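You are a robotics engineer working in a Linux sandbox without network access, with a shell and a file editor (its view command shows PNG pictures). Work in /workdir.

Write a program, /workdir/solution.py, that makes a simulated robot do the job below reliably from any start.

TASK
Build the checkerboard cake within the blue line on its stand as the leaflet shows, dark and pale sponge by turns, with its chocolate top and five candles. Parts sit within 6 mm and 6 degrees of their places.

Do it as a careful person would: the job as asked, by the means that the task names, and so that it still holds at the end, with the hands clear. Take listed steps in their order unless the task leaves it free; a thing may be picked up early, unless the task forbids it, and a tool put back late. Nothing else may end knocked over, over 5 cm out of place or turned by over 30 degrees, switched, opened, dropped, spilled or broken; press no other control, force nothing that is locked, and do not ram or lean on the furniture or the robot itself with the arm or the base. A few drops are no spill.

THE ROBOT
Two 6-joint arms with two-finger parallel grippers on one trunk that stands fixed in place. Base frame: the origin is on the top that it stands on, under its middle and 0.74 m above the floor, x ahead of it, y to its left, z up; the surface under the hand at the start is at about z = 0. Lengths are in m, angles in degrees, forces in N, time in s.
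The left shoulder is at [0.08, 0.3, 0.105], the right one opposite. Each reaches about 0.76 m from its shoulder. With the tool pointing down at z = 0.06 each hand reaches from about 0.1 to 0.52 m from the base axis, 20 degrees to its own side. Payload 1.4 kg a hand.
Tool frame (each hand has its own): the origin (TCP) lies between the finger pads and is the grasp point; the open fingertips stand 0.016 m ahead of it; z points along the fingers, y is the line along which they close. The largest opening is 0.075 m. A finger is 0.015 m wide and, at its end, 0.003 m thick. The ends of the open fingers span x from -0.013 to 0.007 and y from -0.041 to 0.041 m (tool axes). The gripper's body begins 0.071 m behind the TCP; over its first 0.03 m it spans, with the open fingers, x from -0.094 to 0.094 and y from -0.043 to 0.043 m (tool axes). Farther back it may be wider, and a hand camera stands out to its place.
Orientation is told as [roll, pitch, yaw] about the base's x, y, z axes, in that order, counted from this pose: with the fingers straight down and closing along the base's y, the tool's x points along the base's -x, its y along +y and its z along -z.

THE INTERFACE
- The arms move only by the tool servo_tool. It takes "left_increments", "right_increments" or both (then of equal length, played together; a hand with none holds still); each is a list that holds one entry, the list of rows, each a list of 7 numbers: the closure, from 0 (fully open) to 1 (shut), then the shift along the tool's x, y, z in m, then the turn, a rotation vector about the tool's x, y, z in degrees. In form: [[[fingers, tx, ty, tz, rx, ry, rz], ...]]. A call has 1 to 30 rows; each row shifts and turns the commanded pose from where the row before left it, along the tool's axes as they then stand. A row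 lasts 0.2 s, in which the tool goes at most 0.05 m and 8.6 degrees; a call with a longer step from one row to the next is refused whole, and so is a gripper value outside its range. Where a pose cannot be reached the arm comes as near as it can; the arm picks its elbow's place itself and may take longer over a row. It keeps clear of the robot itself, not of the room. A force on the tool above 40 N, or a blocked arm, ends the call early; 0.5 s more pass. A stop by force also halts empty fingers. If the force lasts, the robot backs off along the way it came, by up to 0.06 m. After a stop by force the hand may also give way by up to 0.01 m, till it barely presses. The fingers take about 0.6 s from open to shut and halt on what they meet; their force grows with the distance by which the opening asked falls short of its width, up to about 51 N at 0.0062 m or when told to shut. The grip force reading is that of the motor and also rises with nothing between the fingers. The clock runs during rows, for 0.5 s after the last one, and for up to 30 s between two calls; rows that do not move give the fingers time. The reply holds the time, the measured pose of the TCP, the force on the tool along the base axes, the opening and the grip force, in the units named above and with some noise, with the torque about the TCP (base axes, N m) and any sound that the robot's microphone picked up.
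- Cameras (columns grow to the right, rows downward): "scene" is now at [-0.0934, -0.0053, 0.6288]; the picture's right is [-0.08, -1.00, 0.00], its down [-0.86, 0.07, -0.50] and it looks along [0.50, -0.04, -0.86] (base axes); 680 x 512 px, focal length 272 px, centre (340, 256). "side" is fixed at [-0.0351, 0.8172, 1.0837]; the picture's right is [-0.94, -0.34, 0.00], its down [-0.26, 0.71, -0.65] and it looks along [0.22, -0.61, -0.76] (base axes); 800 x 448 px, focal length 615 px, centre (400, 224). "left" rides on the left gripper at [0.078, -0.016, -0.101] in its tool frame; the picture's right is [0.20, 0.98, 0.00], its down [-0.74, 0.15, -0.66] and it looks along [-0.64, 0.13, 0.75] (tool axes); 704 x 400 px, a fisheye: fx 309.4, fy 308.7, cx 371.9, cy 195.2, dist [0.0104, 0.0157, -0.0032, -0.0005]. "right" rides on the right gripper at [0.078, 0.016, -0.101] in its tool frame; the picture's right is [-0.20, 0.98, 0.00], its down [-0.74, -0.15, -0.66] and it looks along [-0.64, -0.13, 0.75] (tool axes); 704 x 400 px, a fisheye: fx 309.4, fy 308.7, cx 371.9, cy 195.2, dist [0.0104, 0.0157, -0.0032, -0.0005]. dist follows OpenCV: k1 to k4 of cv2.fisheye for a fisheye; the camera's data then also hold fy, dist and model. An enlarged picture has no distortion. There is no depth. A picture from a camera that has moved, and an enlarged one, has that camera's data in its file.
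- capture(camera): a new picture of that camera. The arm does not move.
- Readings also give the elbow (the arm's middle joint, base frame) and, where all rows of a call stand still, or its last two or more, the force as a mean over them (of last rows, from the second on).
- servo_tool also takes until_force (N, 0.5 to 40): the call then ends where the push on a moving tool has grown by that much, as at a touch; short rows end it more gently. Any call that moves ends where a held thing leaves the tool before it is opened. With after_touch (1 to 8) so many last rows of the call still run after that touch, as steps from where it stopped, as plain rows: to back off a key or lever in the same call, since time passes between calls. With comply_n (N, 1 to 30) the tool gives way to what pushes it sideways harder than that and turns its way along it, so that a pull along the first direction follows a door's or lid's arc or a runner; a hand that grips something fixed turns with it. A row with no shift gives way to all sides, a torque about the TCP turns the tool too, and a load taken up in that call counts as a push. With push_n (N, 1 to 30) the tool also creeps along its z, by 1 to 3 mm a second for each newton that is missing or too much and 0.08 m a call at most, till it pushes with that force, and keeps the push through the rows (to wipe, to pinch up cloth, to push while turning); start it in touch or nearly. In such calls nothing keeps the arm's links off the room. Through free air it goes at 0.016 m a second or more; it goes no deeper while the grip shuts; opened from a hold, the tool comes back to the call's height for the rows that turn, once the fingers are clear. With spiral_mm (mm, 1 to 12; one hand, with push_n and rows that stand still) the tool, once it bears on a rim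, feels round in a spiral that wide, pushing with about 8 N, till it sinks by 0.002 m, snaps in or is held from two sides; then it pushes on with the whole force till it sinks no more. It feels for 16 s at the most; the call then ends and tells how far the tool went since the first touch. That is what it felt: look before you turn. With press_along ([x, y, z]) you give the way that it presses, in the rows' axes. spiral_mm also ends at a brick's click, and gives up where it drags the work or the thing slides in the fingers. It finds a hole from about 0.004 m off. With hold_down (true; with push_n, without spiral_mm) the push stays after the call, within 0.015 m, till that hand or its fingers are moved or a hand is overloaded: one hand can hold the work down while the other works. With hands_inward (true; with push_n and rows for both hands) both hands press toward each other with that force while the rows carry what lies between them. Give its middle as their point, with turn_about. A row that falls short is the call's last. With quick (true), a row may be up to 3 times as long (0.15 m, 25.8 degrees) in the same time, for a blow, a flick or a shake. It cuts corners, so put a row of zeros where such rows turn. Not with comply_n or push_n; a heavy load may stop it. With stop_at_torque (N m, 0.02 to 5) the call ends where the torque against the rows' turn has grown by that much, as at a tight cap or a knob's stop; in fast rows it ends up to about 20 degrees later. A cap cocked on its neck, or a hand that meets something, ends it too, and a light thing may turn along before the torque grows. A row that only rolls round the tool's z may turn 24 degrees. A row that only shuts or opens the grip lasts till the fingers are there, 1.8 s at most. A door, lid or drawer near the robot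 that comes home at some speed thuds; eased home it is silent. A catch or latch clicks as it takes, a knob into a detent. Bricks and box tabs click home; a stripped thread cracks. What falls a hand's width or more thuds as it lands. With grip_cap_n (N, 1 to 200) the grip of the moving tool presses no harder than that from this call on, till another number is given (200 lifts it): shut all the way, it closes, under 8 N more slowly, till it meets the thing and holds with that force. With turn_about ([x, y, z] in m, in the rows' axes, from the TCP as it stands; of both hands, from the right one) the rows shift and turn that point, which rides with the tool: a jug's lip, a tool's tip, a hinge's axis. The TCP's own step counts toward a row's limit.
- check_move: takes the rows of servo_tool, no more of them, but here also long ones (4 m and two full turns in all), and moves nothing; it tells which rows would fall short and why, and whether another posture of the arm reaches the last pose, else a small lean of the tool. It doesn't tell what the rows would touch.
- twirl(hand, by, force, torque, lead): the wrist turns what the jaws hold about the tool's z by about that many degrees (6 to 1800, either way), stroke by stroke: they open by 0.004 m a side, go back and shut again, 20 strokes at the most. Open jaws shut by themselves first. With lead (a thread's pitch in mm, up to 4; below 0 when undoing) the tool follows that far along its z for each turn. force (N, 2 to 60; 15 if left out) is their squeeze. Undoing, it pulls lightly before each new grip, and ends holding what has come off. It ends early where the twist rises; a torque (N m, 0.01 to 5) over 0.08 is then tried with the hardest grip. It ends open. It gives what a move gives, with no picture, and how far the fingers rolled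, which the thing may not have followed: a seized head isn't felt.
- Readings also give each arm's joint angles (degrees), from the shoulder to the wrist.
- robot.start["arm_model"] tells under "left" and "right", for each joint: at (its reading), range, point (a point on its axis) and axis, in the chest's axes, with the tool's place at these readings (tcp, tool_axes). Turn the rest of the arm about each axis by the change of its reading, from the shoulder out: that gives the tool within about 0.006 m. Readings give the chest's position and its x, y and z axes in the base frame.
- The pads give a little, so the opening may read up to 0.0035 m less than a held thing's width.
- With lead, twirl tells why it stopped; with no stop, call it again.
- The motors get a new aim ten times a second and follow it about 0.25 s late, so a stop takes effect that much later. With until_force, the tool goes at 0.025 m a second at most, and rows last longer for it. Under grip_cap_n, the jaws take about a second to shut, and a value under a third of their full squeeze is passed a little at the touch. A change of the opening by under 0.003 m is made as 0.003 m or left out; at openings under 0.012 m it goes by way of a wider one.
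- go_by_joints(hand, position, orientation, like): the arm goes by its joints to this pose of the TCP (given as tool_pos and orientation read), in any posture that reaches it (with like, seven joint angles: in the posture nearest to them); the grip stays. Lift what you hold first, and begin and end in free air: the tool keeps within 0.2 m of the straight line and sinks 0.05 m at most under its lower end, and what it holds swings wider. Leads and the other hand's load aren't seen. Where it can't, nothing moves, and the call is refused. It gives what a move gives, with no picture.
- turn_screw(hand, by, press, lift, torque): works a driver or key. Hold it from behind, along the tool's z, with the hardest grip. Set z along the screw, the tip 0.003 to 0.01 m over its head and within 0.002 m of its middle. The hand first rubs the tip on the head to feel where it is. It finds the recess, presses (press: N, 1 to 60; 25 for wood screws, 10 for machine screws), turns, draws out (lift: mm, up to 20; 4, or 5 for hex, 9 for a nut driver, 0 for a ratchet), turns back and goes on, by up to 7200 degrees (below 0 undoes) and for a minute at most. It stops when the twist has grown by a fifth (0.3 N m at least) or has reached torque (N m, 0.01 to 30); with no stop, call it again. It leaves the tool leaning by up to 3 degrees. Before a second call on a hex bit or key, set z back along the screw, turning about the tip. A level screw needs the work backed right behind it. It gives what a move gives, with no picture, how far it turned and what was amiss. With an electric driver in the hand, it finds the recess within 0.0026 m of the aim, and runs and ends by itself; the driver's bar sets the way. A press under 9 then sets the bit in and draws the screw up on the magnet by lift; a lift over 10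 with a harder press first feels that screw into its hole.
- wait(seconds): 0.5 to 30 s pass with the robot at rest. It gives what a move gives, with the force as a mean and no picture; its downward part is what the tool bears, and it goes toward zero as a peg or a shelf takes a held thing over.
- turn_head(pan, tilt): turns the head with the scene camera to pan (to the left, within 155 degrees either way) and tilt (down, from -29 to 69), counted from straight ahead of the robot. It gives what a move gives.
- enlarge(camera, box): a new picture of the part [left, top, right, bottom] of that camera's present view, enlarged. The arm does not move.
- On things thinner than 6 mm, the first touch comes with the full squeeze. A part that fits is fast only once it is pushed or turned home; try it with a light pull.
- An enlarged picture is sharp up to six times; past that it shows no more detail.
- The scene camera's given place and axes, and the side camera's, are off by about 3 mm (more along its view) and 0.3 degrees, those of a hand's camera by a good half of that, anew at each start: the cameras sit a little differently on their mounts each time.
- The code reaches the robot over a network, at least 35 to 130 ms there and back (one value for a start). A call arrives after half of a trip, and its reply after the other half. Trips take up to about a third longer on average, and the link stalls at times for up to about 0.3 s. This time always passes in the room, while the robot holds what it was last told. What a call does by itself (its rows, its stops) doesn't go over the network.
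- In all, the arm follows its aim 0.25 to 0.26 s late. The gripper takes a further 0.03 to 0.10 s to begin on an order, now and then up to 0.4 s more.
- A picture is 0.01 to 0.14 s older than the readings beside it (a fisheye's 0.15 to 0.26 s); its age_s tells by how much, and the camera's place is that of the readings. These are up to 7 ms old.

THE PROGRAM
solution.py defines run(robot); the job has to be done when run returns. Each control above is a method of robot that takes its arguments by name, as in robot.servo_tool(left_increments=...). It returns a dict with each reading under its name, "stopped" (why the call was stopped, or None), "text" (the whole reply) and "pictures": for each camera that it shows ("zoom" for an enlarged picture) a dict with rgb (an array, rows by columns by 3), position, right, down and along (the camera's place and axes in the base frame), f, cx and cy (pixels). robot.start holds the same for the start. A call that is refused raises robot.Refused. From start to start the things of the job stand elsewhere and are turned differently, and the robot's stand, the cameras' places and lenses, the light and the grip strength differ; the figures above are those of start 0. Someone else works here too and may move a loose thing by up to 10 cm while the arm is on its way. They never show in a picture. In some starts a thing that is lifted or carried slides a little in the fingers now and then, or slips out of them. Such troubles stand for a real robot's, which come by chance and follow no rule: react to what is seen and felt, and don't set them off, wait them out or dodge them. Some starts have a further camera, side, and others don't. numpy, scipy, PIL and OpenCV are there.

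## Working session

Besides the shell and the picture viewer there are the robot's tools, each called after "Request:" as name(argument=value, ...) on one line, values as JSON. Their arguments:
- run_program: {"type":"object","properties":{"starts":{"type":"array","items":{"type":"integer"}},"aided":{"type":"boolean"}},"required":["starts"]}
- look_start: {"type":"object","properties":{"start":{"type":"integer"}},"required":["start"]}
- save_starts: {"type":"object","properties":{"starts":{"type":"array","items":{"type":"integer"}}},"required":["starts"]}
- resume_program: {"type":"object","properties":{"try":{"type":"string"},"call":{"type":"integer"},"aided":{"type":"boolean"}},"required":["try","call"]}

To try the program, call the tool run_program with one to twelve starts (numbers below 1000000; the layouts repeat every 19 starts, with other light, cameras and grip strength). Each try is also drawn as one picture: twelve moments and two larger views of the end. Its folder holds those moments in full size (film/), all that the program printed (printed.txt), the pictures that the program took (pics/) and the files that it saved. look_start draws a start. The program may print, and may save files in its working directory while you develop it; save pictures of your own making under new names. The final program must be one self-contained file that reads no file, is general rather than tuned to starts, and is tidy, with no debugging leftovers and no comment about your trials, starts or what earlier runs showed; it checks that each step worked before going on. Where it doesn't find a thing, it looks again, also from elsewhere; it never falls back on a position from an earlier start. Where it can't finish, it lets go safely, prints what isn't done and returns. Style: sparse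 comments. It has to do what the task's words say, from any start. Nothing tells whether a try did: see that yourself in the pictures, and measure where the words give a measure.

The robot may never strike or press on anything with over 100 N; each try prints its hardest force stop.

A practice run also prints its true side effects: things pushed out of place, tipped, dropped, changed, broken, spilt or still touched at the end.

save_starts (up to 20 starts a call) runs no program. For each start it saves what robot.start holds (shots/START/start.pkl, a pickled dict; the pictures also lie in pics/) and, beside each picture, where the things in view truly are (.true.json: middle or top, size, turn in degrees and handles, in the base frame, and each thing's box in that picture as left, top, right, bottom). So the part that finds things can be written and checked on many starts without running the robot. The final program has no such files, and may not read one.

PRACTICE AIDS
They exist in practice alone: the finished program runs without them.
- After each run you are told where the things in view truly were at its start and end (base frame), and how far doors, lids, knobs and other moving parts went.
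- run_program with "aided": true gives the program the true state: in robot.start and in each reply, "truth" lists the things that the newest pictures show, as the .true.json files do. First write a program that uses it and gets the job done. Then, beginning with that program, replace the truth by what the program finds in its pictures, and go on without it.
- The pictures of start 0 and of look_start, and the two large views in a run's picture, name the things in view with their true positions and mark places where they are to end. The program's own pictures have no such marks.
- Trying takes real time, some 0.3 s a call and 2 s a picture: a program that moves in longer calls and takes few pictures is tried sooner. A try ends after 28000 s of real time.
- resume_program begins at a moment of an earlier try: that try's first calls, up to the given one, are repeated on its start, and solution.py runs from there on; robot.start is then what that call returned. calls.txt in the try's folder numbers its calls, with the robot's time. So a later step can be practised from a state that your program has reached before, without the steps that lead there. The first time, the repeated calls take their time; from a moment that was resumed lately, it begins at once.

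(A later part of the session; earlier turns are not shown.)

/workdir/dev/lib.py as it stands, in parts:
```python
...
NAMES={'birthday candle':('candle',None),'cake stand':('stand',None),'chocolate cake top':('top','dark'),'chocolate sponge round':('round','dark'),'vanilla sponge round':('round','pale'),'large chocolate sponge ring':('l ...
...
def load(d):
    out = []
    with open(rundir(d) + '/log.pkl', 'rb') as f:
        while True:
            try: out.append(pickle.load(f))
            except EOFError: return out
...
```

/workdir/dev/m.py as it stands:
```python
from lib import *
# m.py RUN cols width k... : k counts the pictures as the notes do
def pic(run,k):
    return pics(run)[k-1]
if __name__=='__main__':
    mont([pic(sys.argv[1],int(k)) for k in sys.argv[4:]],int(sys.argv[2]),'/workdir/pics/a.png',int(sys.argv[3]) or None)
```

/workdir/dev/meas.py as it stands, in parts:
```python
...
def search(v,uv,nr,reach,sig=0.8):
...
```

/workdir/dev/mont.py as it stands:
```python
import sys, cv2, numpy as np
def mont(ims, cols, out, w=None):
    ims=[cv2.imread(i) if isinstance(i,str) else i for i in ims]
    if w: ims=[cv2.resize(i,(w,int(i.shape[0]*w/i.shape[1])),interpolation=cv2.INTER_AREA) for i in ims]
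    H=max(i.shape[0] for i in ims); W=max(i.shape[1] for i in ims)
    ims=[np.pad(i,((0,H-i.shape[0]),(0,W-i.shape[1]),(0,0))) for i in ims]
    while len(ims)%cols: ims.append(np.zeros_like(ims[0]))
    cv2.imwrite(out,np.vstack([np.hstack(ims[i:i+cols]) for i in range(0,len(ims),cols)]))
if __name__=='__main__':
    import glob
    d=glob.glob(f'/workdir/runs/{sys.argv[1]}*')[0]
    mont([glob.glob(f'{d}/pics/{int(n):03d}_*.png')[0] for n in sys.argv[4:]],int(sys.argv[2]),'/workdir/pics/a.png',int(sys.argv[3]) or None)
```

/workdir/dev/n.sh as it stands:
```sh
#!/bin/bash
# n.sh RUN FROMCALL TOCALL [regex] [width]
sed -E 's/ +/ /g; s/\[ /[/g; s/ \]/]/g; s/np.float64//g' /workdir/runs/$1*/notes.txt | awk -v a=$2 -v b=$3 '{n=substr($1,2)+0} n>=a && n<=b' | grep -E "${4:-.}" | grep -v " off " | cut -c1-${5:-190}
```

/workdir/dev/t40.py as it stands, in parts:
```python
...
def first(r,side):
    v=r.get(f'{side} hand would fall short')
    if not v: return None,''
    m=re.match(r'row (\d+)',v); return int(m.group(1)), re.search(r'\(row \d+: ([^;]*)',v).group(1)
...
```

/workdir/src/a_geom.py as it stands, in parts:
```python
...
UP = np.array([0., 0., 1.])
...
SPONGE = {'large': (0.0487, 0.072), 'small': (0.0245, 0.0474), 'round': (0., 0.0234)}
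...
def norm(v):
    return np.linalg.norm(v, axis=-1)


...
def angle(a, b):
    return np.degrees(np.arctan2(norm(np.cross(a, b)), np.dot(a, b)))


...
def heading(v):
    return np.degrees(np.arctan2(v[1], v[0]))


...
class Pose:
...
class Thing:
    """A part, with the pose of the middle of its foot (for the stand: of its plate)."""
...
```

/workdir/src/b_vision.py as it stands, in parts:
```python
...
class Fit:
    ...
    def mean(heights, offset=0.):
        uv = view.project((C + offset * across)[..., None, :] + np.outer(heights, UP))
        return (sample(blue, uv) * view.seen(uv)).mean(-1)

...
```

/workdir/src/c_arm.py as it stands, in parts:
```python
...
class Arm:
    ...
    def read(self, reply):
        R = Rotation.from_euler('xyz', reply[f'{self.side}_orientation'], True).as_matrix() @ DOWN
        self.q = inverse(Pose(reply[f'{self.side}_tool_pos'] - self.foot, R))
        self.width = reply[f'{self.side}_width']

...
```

```bash
cd /workdir; cat > /tmp/st2.py <<'EOF'
import glob,re,numpy as np,sys
np.set_printoptions(precision=1,suppress=True)
def vec(s): return np.array(s.split(),float)
for d in sorted(glob.glob('/workdir/runs/045*')+glob.glob('/workdir/runs/043*')):
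    L=open(d+'/notes.txt').read().splitlines()
    kind=None; stand=None
    for l in L:
        m=re.search(r'PLAN (dark top|\w+ round|\w+ \w+ ring|candle) (\w+) \S+ lean (\S+)',l)
        if m: kind=m.group(1); side=m.group(2); lean=m.group(3); first=None; w=None; down=None
        m=re.search(r' cake .*true \[(.*?)\]',l)
        if m: stand=vec(m.group(1))
        if not kind or 'large' not in kind: continue
        if 'gripped' in l: w=l.split()[3:5]
        if ' held ' in l:
            last=re.search(r'\] (\S+) (\S+) \|',l); 
            if first is None and w: first=re.search(r'\[(.*?)\]',l).group(1).split()
        if ' down ' in l and 'true rel' in l:
            down=vec(re.search(r'down \[(.*?)\]',l).group(1)); t=vec(re.search(r'true rel \[(.*?)\]',l).group(1))
        if ' seat ' in l and down is not None:
            s=vec(re.search(r'true \[(.*?)\]',l).group(1))-stand; est=vec(re.search(r'\[(.*?)\]',l).group(1))
            u=t[:2]/np.hypot(*t[:2]); v=np.array([-u[1],u[0]])
            print(d[-7:].strip('art'),kind[0],side[0],'L%d'%((s[2]-20)//26+1),'w',w[0],last.group(1),'F',w[1],'sq',last.group(2),'dy',first[1],'held %.0f'%((t-down)[:2]@u),'jump %.0f'%((s-t)[:2]@u),'end u %.1f v %.1f'%((s-down)[:2]@u,(s-down)[:2]@v),'abs %.1f est %.1f'%(np.hypot(*s[:2]),np.hypot(*est[:2]))); down=None
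EOF
python3 /tmp/st2.py
```

```text
start59 d r L1 w 20.0 20.0 F 5.7 sq 0.83 dy 0.1 held nan jump nan end u nan v nan abs 0.0 est 0.4
start59 p r L2 w 20.6 19.4 F 5.0 sq 0.82 dy -0.8 held 2 jump 0 end u 1.5 v -0.6 abs 2.2 est 1.5
start59 d r L3 w 20.6 20.3 F 6.6 sq 0.83 dy -0.9 held 0 jump 0 end u 0.5 v 1.2 abs 1.4 est 1.5
start60 d l L1 w 20.8 20.0 F 5.2 sq 0.81 dy 0.7 held 0 jump 0 end u 0.1 v 0.7 abs 1.4 est 1.3
start60 p l L2 w 20.0 19.8 F 7.1 sq 0.83 dy 0.8 held 1 jump 0 end u 0.8 v 0.3 abs 1.0 est 1.2
start60 d l L3 w 19.8 19.5 F 7.1 sq 0.83 dy 0.5 held 0 jump 0 end u 0.0 v 0.6 abs 1.0 est 0.8
start61 d l L1 w 19.5 18.6 F 4.9 sq 0.83 dy 2.1 held -0 jump 0 end u -0.2 v 0.9 abs 1.0 est 0.7
start61 p l L2 w 18.9 18.6 F 7.9 sq 0.81 dy 0.6 held 1 jump 0 end u 1.1 v -0.6 abs 1.4 est 1.1
start61 d l L3 w 19.2 19.0 F 5.5 sq 0.83 dy 1.4 held nan jump nan end u nan v nan abs 0.0 est 0.9
start62 d r L1 w 20.9 19.8 F 4.2 sq 0.82 dy -1.5 held 0 jump 0 end u 0.1 v -0.1 abs 1.0 est 0.9
start62 p r L2 w 20.2 20.2 F 6.3 sq 0.83 dy -0.3 held 1 jump 1 end u 1.6 v 0.1 abs 2.2 est 1.7
start62 d r L3 w 20.9 19.8 F 5.2 sq 0.81 dy -0.2 held 1 jump 0 end u 1.0 v -0.6 abs 1.0 est 1.9
start63 d r L1 w 20.5 20.5 F 5.2 sq 0.84 dy -1.9 held 2 jump -1 end u 1.4 v 1.1 abs 2.2 est 1.8
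start63 p r L2 w 20.5 20.1 F 7.9 sq 0.83 dy -1.9 held nan jump nan end u nan v nan abs 0.0 est 0.6
start63 d r L3 w 20.5 20.5 F 7.2 sq 0.83 dy -1.4 held nan jump nan end u nan v nan abs 0.0 est 0.2
start64 d r L1 w 19.1 19.0 F 6.6 sq 0.83 dy -2.1 held nan jump nan end u nan v nan abs 0.0 est 0.6
start64 p r L2 w 21.0 20.2 F 4.4 sq 0.83 dy -2.5 held -0 jump 0 end u -0.2 v 0.2 abs 1.0 est 1.4
start64 d r L3 w 20.3 19.4 F 4.9 sq 0.81 dy -1.5 held 2 jump 0 end u 1.5 v -0.4 abs 2.0 est 2.5
start65 d r L1 w 20.7 19.9 F 4.3 sq 0.82 dy -0.7 held 1 jump 0 end u 1.4 v -0.2 abs 2.0 est 1.7
start65 p r L2 w 20.2 19.9 F 6.8 sq 0.83 dy -2.7 held 1 jump -1 end u 0.4 v -0.2 abs 1.0 est 1.5
start65 d r L3 w 19.9 19.6 F 5.7 sq 0.82 dy -2.2 held 1 jump 0 end u 1.4 v 0.6 abs 1.0 est 0.2
start66 d r L1 w 20.2 19.9 F 7.2 sq 0.82 dy -1.8 held 1 jump -1 end u 0.0 v -0.6 abs 1.0 est 1.9
start66 p r L2 w 20.4 20.1 F 6.8 sq 0.83 dy -1.8 held 0 jump 0 end u 0.1 v -0.2 abs 1.0 est 0.8
start66 d r L3 w 20.2 20.0 F 7.4 sq 0.82 dy -2.3 held 1 jump 0 end u 0.7 v -0.4 abs 1.0 est 0.4
start67 d l L1 w 19.4 19.2 F 7.0 sq 0.85 dy -0.4 held 0 jump 0 end u 0.5 v -1.2 abs 1.4 est 1.4
start67 p l L2 w 19.2 18.2 F 4.7 sq 0.81 dy 0.2 held 1 jump 0 end u 0.7 v -0.6 abs 1.0 est 0.9
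start67 d l L3 w 19.2 19.2 F 4.6 sq 0.84 dy 2. held 0 jump 0 end u 0.0 v 0.3 abs 1.0 est 0.6
start68 d l L1 w 19.2 18.2 F 4.7 sq 0.82 dy -0.3 held -1 jump 0 end u -0.7 v -0.8 abs 1.0 est 0.5
start68 p l L2 w 19.9 19.8 F 6.6 sq 0.81 dy -0. held nan jump nan end u nan v nan abs 0.0 est 1.0
start68 d l L3 w 19.2 19.0 F 5.8 sq 0.84 dy 2.8 held -0 jump -1 end u -1.4 v 0.3 abs 1.0 est 1.2
start71 d r L1 w 20.1 19.9 F 7.3 sq 0.84 dy 0.1 held -0 jump 0 end u -0.4 v 0.5 abs 1.0 est 1.4
start71 p r L2 w 20.1 20.1 F 6.0 sq 0.84 dy -1. held nan jump nan end u nan v nan abs 0.0 est 0.9
start71 d r L3 w 20.1 19.9 F 7.5 sq 0.82 dy -2.6 held 1 jump 0 end u 0.6 v -0.2 abs 1.0 est 0.4
start72 d r L1 w 20.6 19.7 F 4.7 sq 0.82 dy -1. held 2 jump 0 end u 1.6 v 0.7 abs 1.4 est 1.6
start72 p r L2 w 20.3 20.2 F 6.3 sq 0.84 dy -1.1 held 2 jump -1 end u 0.8 v 1.4 abs 0.0 est 0.6
start72 d r L3 w 20.3 20.2 F 6.2 sq 0.83 dy 0.3 held nan jump nan end u nan v nan abs 1.0 est 0.4
103 d r L1 w 19.7 19.7 F 6.1 sq 0.82 dy -0.6 held 0 jump 0 end u 0.4 v 0.4 abs 1.4 est 1.5
103 p r L2 w 20.6 19.6 F 5.4 sq 0.81 dy -2.7 held 1 jump 0 end u 1.4 v -0.3 abs 1.4 est 0.4
103 d r L3 w 20.6 19.6 F 5.7 sq 0.83 dy -0.7 held 2 jump 0 end u 1.6 v -0.5 abs 1.0 est 1.1
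112 d r L1 w 19.9 19.9 F 6.2 sq 0.83 dy -2.1 held 1 jump 0 end u 0.6 v -1.0 abs 1.0 est 0.7
112 p r L2 w 20.2 19.3 F 5.6 sq 0.82 dy -1.1 held 2 jump 0 end u 1.6 v -0.4 abs 2.8 est 2.5
112 d r L3 w 20.7 19.9 F 5.0 sq 0.83 dy -1.1 held 0 jump 0 end u 0.1 v 0.0 abs 1.0 est 1.0
113 d l L1 w 19.7 18.6 F 3.7 sq 0.82 dy -0.8 held 1 jump 0 end u 0.8 v 0.4 abs 2.2 est 1.6
113 p l L2 w 20.3 20.3 F 5.9 sq 0.84 dy 0.3 held 1 jump 0 end u 0.9 v 0.5 abs 2.0 est 1.9
113 d l L3 w 19.4 19.2 F 5.7 sq 0.83 dy 2.1 held 2 jump 0 end u 1.5 v -1.0 abs 2.2 est 2.3
114 d l L1 w 19.0 19.0 F 5.3 sq 0.84 dy 0.9 held 0 jump 0 end u 0.0 v 0.8 abs 1.0 est 1.0
114 p l L2 w 19.4 18.7 F 5.2 sq 0.82 dy -0.6 held 0 jump 0 end u 0.4 v -0.4 abs 1.0 est 1.4
114 d l L3 w 19.0 19.0 F 5.3 sq 0.82 dy 1.5 held 1 jump -0 end u 0.4 v 0.3 abs 2.0 est 1.8
115 d l L1 w 19.4 18.4 F 5.0 sq 0.82 dy 1.4 held nan jump nan end u nan v nan abs 0.0 est 0.6
115 p l L2 w 20.1 19.7 F 8.0 sq 0.8 dy 1.5 held -0 jump 0 end u -0.1 v 0.3 abs 1.0 est 0.5
115 d l L3 w 19.0 18.7 F 8.1 sq 0.81 dy 3. held -0 jump 0 end u -0.2 v -0.2 abs 1.0 est 0.7
116 d r L1 w 20.2 20.2 F 5.8 sq 0.83 dy -0.9 held 2 jump -1 end u 0.8 v 1.4 abs 1.0 est 1.2
116 p r L2 w 19.8 19.8 F 6.1 sq 0.82 dy 0.2 held 0 jump 0 end u 0.4 v 0.1 abs 1.0 est 1.2
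116 d r L3 w 20.5 20.2 F 5.4 sq 0.83 dy 0.5 held 1 jump 0 end u 0.8 v -1.3 abs 1.4 est 1.1
117 d l L1 w 20.5 20.2 F 6.2 sq 0.84 dy -1.1 held 1 jump 0 end u 0.8 v 0.0 abs 1.4 est 1.3
117 p l L2 w 20.2 20.0 F 6.5 sq 0.83 dy -0.1 held 2 jump 0 end u 1.6 v 0.3 abs 1.0 est 1.1
117 d l L3 w 19.4 18.5 F 5.5 sq 0.81 dy 1.4 held 0 jump 0 end u 0.1 v 0.3 abs 1.0 est 1.4
118 d l L1 w 18.8 18.8 F 5.4 sq 0.83 dy 0.1 held 1 jump 0 end u 0.7 v -0.2 abs 2.2 est 1.8
118 p l L2 w 18.6 18.6 F 6.0 sq 0.81 dy -1.3 held 2 jump 0 end u 1.6 v 0.1 abs 1.4 est 0.8
118 d l L3 w 20.0 19.1 F 4.9 sq 0.83 dy 3.8 held 1 jump 0 end u 0.7 v -0.8 abs 1.4 est 1.5
119 d r L1 w 20.5 20.4 F 5.8 sq 0.85 dy -2. held nan jump nan end u nan v nan abs 1.0 est 0.4
119 p r L2 w 20.5 19.5 F 5.7 sq 0.82 dy -0.3 held 2 jump -1 end u 0.8 v 0.4 abs 1.4 est 1.6
119 d r L3 w 20.4 20.2 F 7.5 sq 0.82 dy -0.2 held 1 jump 0 end u 0.7 v 0.5 abs 1.0 est 0.6
120 d r L1 w 20.0 19.8 F 7.7 sq 0.83 dy -1. held 1 jump -1 end u 0.4 v 0.6 abs 1.4 est 2.1
120 p r L2 w 20.8 19.4 F 5.1 sq 0.84 dy -1.6 held 1 jump 0 end u 1.0 v 0.5 abs 2.2 est 2.6
120 d r L3 w 20.2 20.2 F 6.1 sq 0.83 dy 0.3 held -0 jump 0 end u -0.2 v 0.5 abs 1.0 est 1.0
121 d r L1 w 20.5 20.2 F 6.6 sq 0.84 dy -1.4 held nan jump nan end u nan v nan abs 0.0 est 0.5
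121 p r L2 w 20.3 20.0 F 7.6 sq 0.83 dy -1.8 held -0 jump 0 end u -0.1 v 0.3 abs 1.0 est 0.9
121 d r L3 w 20.3 19.2 F 5.0 sq 0.82 dy -1.4 held 16 jump -9 end u 6.6 v -0.5 abs 7.3 est 6.9
121 d r L3 w 19.0 19.0 F 7.2 sq 0.82 dy -1.9 held 15 jump -8 end u 6.7 v -1.3 abs 7.0 est 6.5
121 d r L3 w 19.2 19.2 F 5.9 sq 0.84 dy -0.6 held 14 jump -7 end u 7.1 v 0.2 abs 6.1 est 5.2
122 d r L1 w 20.2 20.2 F 5.9 sq 0.83 dy -1.5 held 0 jump 0 end u 0.1 v -1.2 abs 1.0 est 1.1
122 p r L2 w 20.5 19.4 F 6.0 sq 0.81 dy 0. held nan jump nan end u nan v nan abs 0.0 est 2.0
122 d r L3 w 19.8 19.8 F 4.9 sq 0.84 dy -0.8 held 1 jump 0 end u 0.8 v 0.4 abs 1.4 est 0.4/tmp/st2.py:21: RuntimeWarning: invalid value encountered in divide
  u=t[:2]/np.hypot(*t[:2]); v=np.array([-u[1],u[0]])
```

```bash
cd /workdir; dev/n.sh 045_start121 274 292 "locate|held|grip" 165; dev/n.sh 045_start121 321 334 "locate|held|grip" 165;  dev/n.sh 045_start121 372 386 "locate|held|grip" 165; dev/n.sh 045_start122 225 330 "PLAN|locate|held|grip" 165 | grep -A12 "large ring right" | head -14; cd dev; python3 m.py 045_start121 3 560 111 112 117 128 129 115 147 148 118
```

```text
c279 p109 locate dark large ring 0.99 151.0 [2.7 3.2 4.2] [0.9 0.4] [0.1 0.1 0.1] | true [306. 95. 27.] t0 miss [1.6 -0.3 4.2]
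c281 p110 locate dark large ring 0.99 149.0 [-0. 0.6 -0.3] [0.9 0.4] [0.1 0.1 0.1] | true [306. 95. 27.] t0 miss [1.5 0.3 3.9]
c285 p111 locate dark large ring 0.99 140.0 [0.3 1.2 -0.1] [0.9 0.4] [0.1 0.1 0.1] | true [306. 95. 27.] t0 miss [1.8 1.5 3.9]
c287 p111 gripped 20.3 5.0
c289 p112 held 0.96 123.0 [-1.6 -1.4 0.4] [1.1 1.5] [0.3 0.3 0.3] 20.2 0.84 | true [314. 84. 50.] t1 miss [-5.5 10. 4.]
c291 p113 held 0.94 104.21 [-1.3 -0.6 1.1] [0.9 0.7] [0.3 0.3 0.4] 19.2 0.82 | true [418. -136. 139.] t0 miss [-1.5 10.7 -0.5]
c325 p126 locate dark large ring 0.92 82.11 [1.5 2.9 -1.3] [0.7 1.] [0.2 0.1 0.2] | true [419. -127. 119.] t0 miss [-1. -0.5 -1.3]
c327 p127 locate dark large ring 0.9 74.74 [1. -0.7 0.3] [0.8 1.] [0.2 0.1 0.2] | true [419. -127. 119.] t0 miss [0. -1.2 -1.]
c329 p128 locate dark large ring 0.83 77.49 [1. 0.8 0.7] [0.8 0.7] [0.1 0.1 0.1] | true [419. -127. 119.] t0 miss [1. -0.4 -0.3]
c331 p128 gripped 19.0 7.2
c333 p129 held 0.95 110.18 [-2.2 -1.9 1.] [1.4 1.8] [0.4 0.2 0.4] 18.9 0.82 | true [424. -140. 147.] t1 miss [-2.5 11.9 -0.5]
c376 p145 locate dark large ring 0.89 78.0 [1.8 2.7 -1.4] [0.7 0.9] [0.3 0.1 0.2] | true [417. -127. 119.] t0 miss [-0.4 -1.2 -1.4]
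c378 p146 locate dark large ring 0.88 74.62 [0.7 -0.5 0.5] [0.8 0.8] [0.2 0.1 0.2] | true [417. -127. 119.] t0 miss [0.4 -1.7 -0.9]
c381 p147 locate dark large ring 0.91 81.3 [1. 0.2 0.7] [0.8 0.7] [0.1 0.1 0.1] | true [417. -127. 119.] t0 miss [1.4 -1.5 -0.2]
c383 p147 gripped 19.2 5.9
c385 p148 held 0.92 107.45 [-2.4 -0.6 1.] [1.2 1.9] [0.4 0.2 0.4] 19.0 0.83 | true [422. -138. 147.] t0 miss [-2. 9.4 -0.4]
c237 p95 [865s cpu 44] PLAN dark large ring right 0.01 lean 12.0 None
c242 p97 locate dark large ring 0.99 149.0 [-3. 2.4 3.5] [0.8 -0.3] [0.1 0.1 0.2] | true [373. 23. 27.] t0 miss [-0.2 2.3 3.5]
c244 p98 locate dark large ring 0.98 147.0 [0.5 -0. 0.2] [0.9 -0.5] [0.1 0.1 0.1] | true [373. 23. 27.] t0 miss [0.3 2.2 3.6]
c246 p99 locate dark large ring 0.99 143.0 [0.3 0.3 -0.5] [0.9 -0.4] [0.1 0.1 0.1] | true [373. 23. 27.] t0 miss [0.6 2.5 3.1]
c249 p99 gripped 19.8 4.9
c251 p100 held 0.99 126.0 [-4.8 -0.8 2.5] [0. 0.7] [0.3 0.2 0.4] 19.8 0.83 | true [378. 25. 51.] t1 miss [1. 2.2 2.7]
c253 p101 held 0.98 92.98 [0.3 -0. 0.4] [1. 1.2] [0.4 0.4 0.7] 19.8 0.84 | true [413. -192. 137.] t1 miss [0.4 2.3 0.3]
c258 p102 held 0.87 71.0 [0.3 0. 0.] [0. 0.4] [0.5 0.5 0.9] 19.8 0.84 | true [413. -191. 124.] t1 miss [0.5 3.4 0.8]
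c262 p104 held 0.91 76.32 [-0.8 -0.8 -0.1] [0.1 -1.5] [0.5 0.5 0.9] 19.8 0.82 | true [414. -190. 126.] t1 miss [0.9 0.9 0.4]
c264 p105 held 0.93 77.0 [1.3 0.8 -0.5] [0.1 2.3] [0.5 0.5 0.9] 19.8 0.83 | true [414. -190. 126.] t2 miss [-0.2 2.7 1.]
c266 p106 held 0.93 66.84 [-0.1 0.6 -0.3] [0.8 0.3] [0.5 0.5 0.9] 19.8 0.84 | true [414. -190. 119.] t0 miss [0.6 2.6 0.9]
c270 p107 [958s cpu 46] PLAN pale small ring right 0.24 lean 12.0 None
c274 p109 locate pale small ring 0.87 149.17 [-0.2 -1. 5.2] [-11.9 0.4] [0.1 0.2 0.2] | true [190. -579. 23.] t13 miss [1.1 -0. 4.8]
```

View /workdir/pics/a.png

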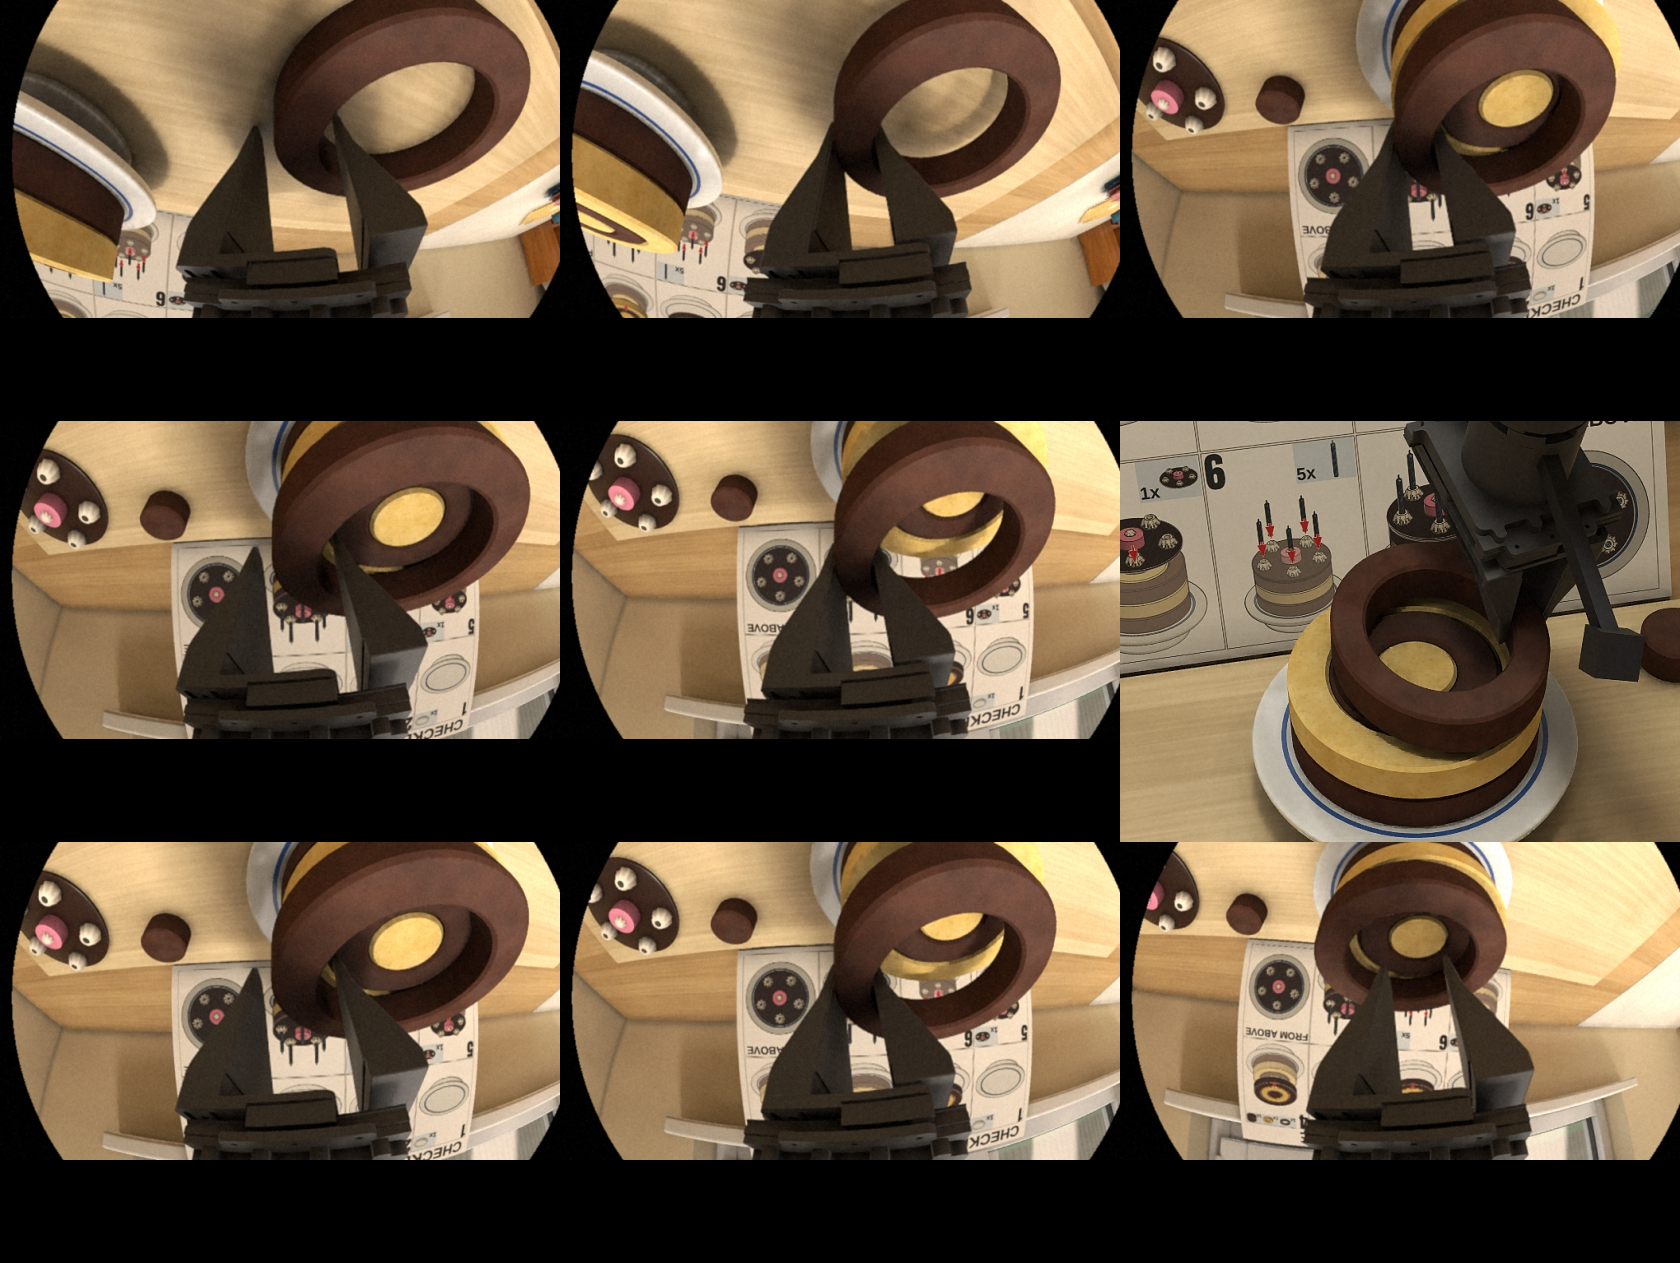

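```bash
cd /workdir/dev; cat > t83.py <<'EOF'
from lib import *
kind=sys.argv[1]
rows=[]
for d in sorted(glob.glob('/workdir/runs/045*')+glob.glob('/workdir/runs/043*')+glob.glob('/workdir/runs/041*')):
    L=load(d.split('/')[-1]); T=None; cur=None
    def flush():
        if cur and cur['e']: rows.append((d[-3:],cur))
    for n,name,kw,r in L:
        if r.get('truth'): T=r['truth']['things'] if isinstance(r['truth'],dict) else r['truth']
        if name=='note:state': flush(); cur=dict(e=[])
        if name=='note:fit' and cur is not None and T:
            k,tone,p,R=kw['things'][0]
            if k==kind and kw['jaws'] and len(kw['views'])==1 and kw['views'][0][2][0]>0.05:
                t=Thing(k,tone,Pose(p,R)); c=[x for x in T if NAMES.get(x['name'])==(k,tone)]
                if not c: continue
                x=min(c,key=lambda x:norm(x['centre']-p)); J=Pose(*kw['jaws'])
                cur['e'].append((np.array(x['centre']),x['yaw'],J,p))
            if k=='stand' and cur['e'] and kw['views'][0][2][0]>0.05:
                x=[x for x in T if x['name']=='cake stand']
                if x: cur.setdefault('s',[]).append((len(cur['e']),p[:2]-np.array(x[0]['centre'])[:2]))
    flush()
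out=[]
for s,c in rows:
    if len(c.get('s',[]))<3: continue
    i,m=c['s'][-2]; cen,yaw,J,p=c['e'][i-1]
    e=np.r_[cen[:2]-(p[:2]-m),0]@J.R*1e3
    a=heading(J.p-p) if kind=='large' else heading(J.R[:,1])
    out.append((round((a-yaw)%360),s,round(e[0],1),round(e[1],1),round(angle(J.axis,-UP))))
print('; '.join('%d %s x%.0f y%.0f'%o[:4] for o in sorted(out)))
EOF
python3 t83.py large; python3 t83.py top; python3 t83.py round
```

```text
7 t64 x1 y0; 9 112 x-0 y-0; 19 121 x0 y0; 19 t62 x1 y0; 19 t66 x1 y-0; 19 t72 x1 y0; 20 116 x0 y1; 20 119 x-0 y0; 20 t63 x1 y0; 20 t71 x-1 y-1; 21 112 x-0 y-0; 21 120 x0 y-0; 21 t59 x-0 y-1; 21 t71 x-0 y0; 22 103 x-1 y-1; 22 119 x0 y0; 22 120 x-0 y-1; 22 t59 x0 y-0; 22 t72 x-1 y-0; 23 116 x-1 y-1; 23 122 x-1 y-0; 23 t62 x-1 y-0; 23 t63 x-2 y-1; 23 t65 x-1 y-0; 32 103 x0 y2; 32 t65 x1 y1; 32 t71 x-0 y0; 39 t66 x1 y1; 43 121 x1 y0; 43 t64 x-0 y1; 43 t66 x-0 y1; 46 119 x-1 y-1; 46 t59 x-2 y-1; 46 t72 x-0 y-1; 47 116 x-1 y-0; 47 122 x-1 y0; 47 t62 x0 y-0; 48 112 x-1 y-1; 52 t65 x1 y1; 53 103 x1 y1; 53 122 x1 y1; 54 120 x1 y2; 57 t63 x0 y1; 66 121 x2 y-17; 68 t64 x-1 y-0; 69 121 x2 y-16; 69 121 x3 y-14; 172 t51 x0 y-1; 173 115 x-1 y-1; 173 t57 x0 y-2; 173 t58 x2 y-2; 173 t61 x1 y-1; 174 114 x1 y-2; 174 118 x0 y-2; 181 113 x-1 y0; 181 115 x-1 y-0; 182 t60 x-1 y-1; 183 117 x-1 y-0; 184 t50 x-1 y-1; 195 t61 x-0 y0; 196 115 x0 y-1; 196 117 x-1 y-1; 196 t51 x-0 y-0; 196 t58 x0 y0; 196 t60 x1 y-2; 196 t67 x-1 y-0; 197 113 x-0 y-2; 197 t57 x1 y-0; 197 t68 x1 y-1; 198 114 x1 y-0; 198 118 x1 y-2; 320 t67 x0 y-0; 320 t68 x-0 y-0; 321 113 x-1 y0; 321 t50 x-0 y1; 332 117 x1 y-1; 333 t60 x-1 y-1; 344 114 x-0 y0; 344 t57 x-0 y-1; 344 t58 x-0 y-0; 344 t61 x1 y2; 344 t67 x-1 y1; 345 118 x-1 y1; 345 t50 x2 y0; 355 t68 x-1 y-1; 357 t51 x-2 y-0
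118 t71 x-0 y6; 119 120 x1 y-0; 119 t71 x-0 y-1; 120 116 x0 y1; 133 t66 x-0 y-0; 135 112 x-0 y-0; 144 103 x0 y-3; 144 116 x0 y4; 144 119 x-0 y1; 144 120 x1 y4; 144 122 x0 y-1; 144 t59 x-1 y-1; 144 t62 x0 y2; 144 t63 x0 y-1; 144 t65 x-1 y1; 144 t71 x-1 y5; 144 t72 x0 y2; 155 t64 x-1 y-0; 155 t67 x-0 y-1; 156 t66 x-1 y4; 168 114 x0 y-0; 168 117 x-0 y1; 168 t61 x-0 y-0; 168 t68 x-0 y-0; 169 115 x0 y-0; 169 t50 x-0 y1; 169 t57 x-0 y-0; 169 t58 x-0 y1; 169 t60 x1 y1; 170 118 x-0 y-1; 170 t51 x1 y-0; 171 113 x-0 y0
5 t68 x-1 y-0; 12 113 x0 y-1; 15 t50 x-3 y2; 27 118 x-0 y0; 27 t50 x-3 y2; 27 t61 x-1 y-1; 27 t68 x-1 y-1; 36 t71 x-2 y-1; 65 t66 x2 y1; 74 t51 x0 y0; 74 t63 x-0 y-1; 75 120 x-1 y0; 87 117 x0 y0; 87 t64 x-2 y1; 89 t58 x1 y-1; 90 115 x-0 y-0; 92 t50 x-0 y-1; 96 t60 x0 y-0; 98 117 x-0 y0; 100 t67 x-1 y-0; 137 103 x-1 y-0; 137 t68 x0 y-0; 138 122 x-1 y2; 138 t65 x-1 y2; 153 t62 x0 y1; 154 112 x-1 y-0; 154 120 x-1 y0; 154 t62 x-0 y0; 155 112 x-1 y0; 155 119 x1 y-0; 156 112 x-0 y-0; 156 116 x-0 y1; 156 119 x-1 y-0; 156 t63 x0 y-0; 156 t72 x-0 y-0; 156 t72 x0 y-0; 157 t59 x-1 y0; 168 116 x-0 y0; 168 119 x1 y1; 168 122 x-0 y2; 169 103 x1 y-0; 169 116 x-1 y1; 169 t59 x-2 y1; 169 t62 x0 y-0; 169 t65 x-1 y1; 169 t71 x-0 y-2; 170 t59 x0 y1; 172 115 x-1 y-1; 180 t64 x-1 y0; 180 t66 x0 y0; 181 121 x-0 y0; 189 118 x-1 y0; 189 t61 x-0 y-0; 189 t68 x-1 y-1; 189 t71 x0 y-1; 191 t51 x-0 y0; 191 t51 x1 y-2; 191 t57 x-1 y-1; 191 t58 x0 y-1; 191 t67 x-0 y-1; 192 114 x0 y-1; 192 115 x0 y-0; 192 t50 x-1 y-1; 196 t58 x-0 y-0; 204 113 x-0 y0; 204 t60 x0 y0; 206 t72 x0 y-0; 207 117 x-0 y-1; 220 t66 x-2 y-0; 226 113 x-0 y-1; 234 t60 x1 y1; 236 113 x-1 y-1; 238 117 x-2 y1; 256 t67 x1 y0; 269 t65 x0 y1; 279 t64 x-0 y0; 280 103 x1 y1; 280 122 x1 y2; 281 121 x-1 y-0; 290 t63 x0 y-0; 294 120 x0 y-0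; 303 114 x-0 y-1; 304 t57 x-0 y0; 311 t68 x1 y0; 322 t57 x-1 y0; 323 114 x-2 y-0; 357 118 x0 y-1; 357 t61 x-0 y0
```

```bash
cd /workdir/dev; cat > t84.py <<'EOF'
from lib import *
np.set_printoptions(precision=1)
R=[]
for d in sorted(glob.glob('/workdir/runs/045*')+glob.glob('/workdir/runs/043*')+glob.glob('/workdir/runs/041*')):
    L=load(d.split('/')[-1]); pos={}; snaps={}
    for n,name,kw,r in L:
        if r.get('truth'):
            for x in (r['truth']['things'] if isinstance(r['truth'],dict) else r['truth']):
                k=NAMES.get(x['name'])
                if not k: continue
                c=np.array(x['centre'])*1e3
                if k[0]=='stand': pos['s']=c
                elif 's' in pos and k[0] in SPONGE and norm((c-pos['s'])[:2])<9 and min(abs(c[2]-z) for z in(67,93,119))<1.5: pos[k[0][0],int(round((c[2]-67)/26))]=(c-pos['s'])[:2]
        if name=='note:state':
            m=len(kw['state']['cake'])-1; snaps.setdefault(m,dict(pos))
    for l in range(3):
        try:
            a,b,c=snaps[3*l+1],snaps[3*l+2],snaps[3*l+3]; z=pos
            R.append((d[-3:],l,np.r_[a['l',l],b['l',l]-a['l',l],c['l',l]-b['l',l],z['l',l]-c['l',l],b['s',l]-b['l',l],c['s',l]-c['l',l],c['r',l]-c['s',l],z['r',l]]))
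        except KeyError: pass
print('large0 | by small | by round | later | small-large after small | after round | round-small | final round')
for l in range(3):
    A=np.array([r[2] for r in R if r[1]==l]); print(l,len(A),'mean',A.mean(0)); print('     sd  ',A.std(0))
for r in R:
    if norm(r[2][-2:])>3.5: print(r[0],r[1],r[2].round().astype(int).reshape(-1,2).tolist())
EOF
python3 t84.py
```

```text
large0 | by small | by round | later | small-large after small | after round | round-small | final round
0 28 mean [ 0.3 -0.2  0.2 -0.1  0.   0.   0.   0.   0.4  0.1  0.4  0.   0.2  0.   1.1 -0.3]
     sd   [0.8 0.9 0.4 0.3 0.  0.  0.  0.  0.6 0.6 0.6 0.8 0.7 0.6 1.1 1.1]
1 28 mean [ 0.5  0.   0.1 -0.1  0.   0.1 -0.  -0.   0.3 -0.1  0.4 -0.1  0.4  0.1  1.4  0. ]
     sd   [1.  0.8 0.3 0.3 0.3 0.7 0.2 0.2 0.7 0.7 0.9 0.8 0.7 0.7 1.6 1.3]
2 27 mean [ 0.1 -0.2  0.   0.   0.  -0.   0.   0.   0.6 -0.1  0.6 -0.2  0.1  0.1  1.  -0.3]
     sd   [1.  0.8 0.2 0.3 0.2 0.2 0.  0.  0.7 0.5 0.6 0.6 0.7 0.7 1.7 1.1]
t50 2 [[2, 0], [0, 0], [0, 0], [0, 0], [1, 0], [1, 0], [1, 0], [4, 0]]
t62 2 [[1, 0], [0, 0], [0, 0], [0, 0], [2, -1], [2, -1], [1, 0], [4, -1]]
t64 2 [[2, 0], [0, 1], [1, 0], [0, 0], [1, -1], [1, -1], [0, 0], [4, 0]]
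112 1 [[2, -2], [1, 0], [0, 0], [0, 0], [0, 0], [1, 0], [1, 0], [5, -2]]
113 0 [[1, -2], [0, 0], [0, 0], [0, 0], [-1, -1], [0, 0], [1, -1], [2, -3]]
113 1 [[2, 0], [0, 0], [1, 0], [0, 0], [0, -1], [2, 1], [1, 0], [5, 1]]
```

```bash
cd /workdir; for s in 117 120; do c=$(grep "left the tool" runs/045_start$s/notes.txt | head -1 | cut -d' ' -f1 | tr -d c); echo == $s $c; dev/n.sh 045_start$s $((c-14)) $((c+22)) "PLAN|locate|held|grip|TROUBLE|TEXT|slid |stray|top |round " 175 | grep -v "slid?" | head -22; done
```

```text
== 117 399
c385 p152 [1269s cpu 45] PLAN dark top right 1.65 lean 28.0 None
c389 p154 locate dark top 0.89 191.38 [4.4 1.6 -2.9] [1.5 -0.1] [0.2 0.1 0.1] | true [441. -388. 26.] t0 miss [8.6 3.1 -2.9]
c391 p155 locate dark top 0.89 173.02 [0.6 0.4 -0.3] [1.6 -0.2] [0.1 0.1 0.1] | true [441. -388. 26.] t0 miss [9.2 3.5 -3.1]
c393 p156 locate dark top 0.87 174.11 [0.6 -0.2 -0.3] [1.5 -0.1] [0.1 0.1 0.1] | true [441. -388. 26.] t0 miss [9.8 3.3 -3.4]
c396 p156 gripped 31.9 4.3
c398 p157 held 0.75 127.27 [0.2 -0.9 -0.3] [2.6 -0.7] [0.4 0.2 0.2] 31.9 0.84 | true [436. -387. 45.] t1 miss [9.5 2.8 -2.7]
c398 p157 slid 1.04 1.04
c399 p157 TEXT stopped in row 13 (right hand): the held thing left the tool; the commanded pose is now the measured one ['heard: thud']
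c399 p157 TROUBLE the right arm was stopped: stopped in row 13 (right hand): the held thing left the tool; the commanded pose is now the measured one
c406 p159 review dark round 1.0
c412 p162 dark top [459.5 -324.7 14.] 0.0 | true [456. -326. 26.] t0 miss [3.5 1.3 0.]
c412 p162 [1351s cpu 49] PLAN dark top right 1.69 lean 28.0 None
c416 p164 locate dark top 0.89 191.5 [4. 4. -2.7] [1.5 -0.] [0.2 0.1 0.1] | true [456. -326. 26.] t0 miss [7.8 5.2 -2.7]
c418 p165 locate dark top 0.89 177.83 [0.1 -0.9 -0.3] [1.5 -0.] [0.1 0.1 0.1] | true [456. -326. 26.] t0 miss [7.9 4.4 -3.]
c420 p166 locate dark top 0.86 173.92 [0.9 0.6 -0.3] [1.5 -0.] [0.1 0.1 0.1] | true [456. -326. 26.] t0 miss [8.8 5. -3.3]
== 120 102
c90 p40 [313s cpu 14] PLAN dark round right 0.27 lean 12.0 None
c94 p42 locate dark round 1.0 106.0 [-2.4 -3.9 2.2] [0.4 0.3] [0.2 0.2 0.3] | true [312. -430. 27.] t0 miss [0.1 -1.7 2.2]
c96 p43 locate dark round 1.0 106.0 [0.1 0.3 0.3] [0.7 0.6] [0.2 0.2 0.3] | true [312. -430. 27.] t0 miss [0.2 -1.3 2.5]
c98 p44 locate dark round 1.0 106.0 [0.1 -0. -0.3] [1. 0.6] [0.2 0.2 0.2] | true [312. -430. 27.] t0 miss [0.5 -1.3 2.2]
c101 p44 gripped 41.3 2.4
c102 p44 TEXT stopped in row 6 (right hand): the held thing left the tool; the commanded pose is now the measured one []
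c102 p44 TROUBLE the right arm was stopped: stopped in row 6 (right hand): the held thing left the tool; the commanded pose is now the measured one
c104 p45 held 0.53 55.0 [17.4 4. 0.8] [20.4 16.6] [2. 1.1 0.7] 0.0 0.82 | true [311. -430. 27.] t0 miss [-14.2 -1.4 23.8]
c122 p51 dark round [314.1 -428.5 14.] 0.0 | true [312. -431. 27.] t0 miss [2.1 2.5 0.]
c122 p51 dark round [486.3 -459.4 14.] 0.0 | true [486. -462. 27.] t0 miss [0.3 2.6 -0.]
c122 p51 pale round [408.1 -482.9 14.8] 6.75 | true [406. -485. 27.] t0 miss [0.9 3.1 0.7]
c122 p51 dark top [443.9 -597.5 14.] 0.0 | true [442. -600. 26.] t0 miss [1.9 2.5 0.]
c122 p51 [405s cpu 22] PLAN dark round right 0.27 lean 16.0 None
```

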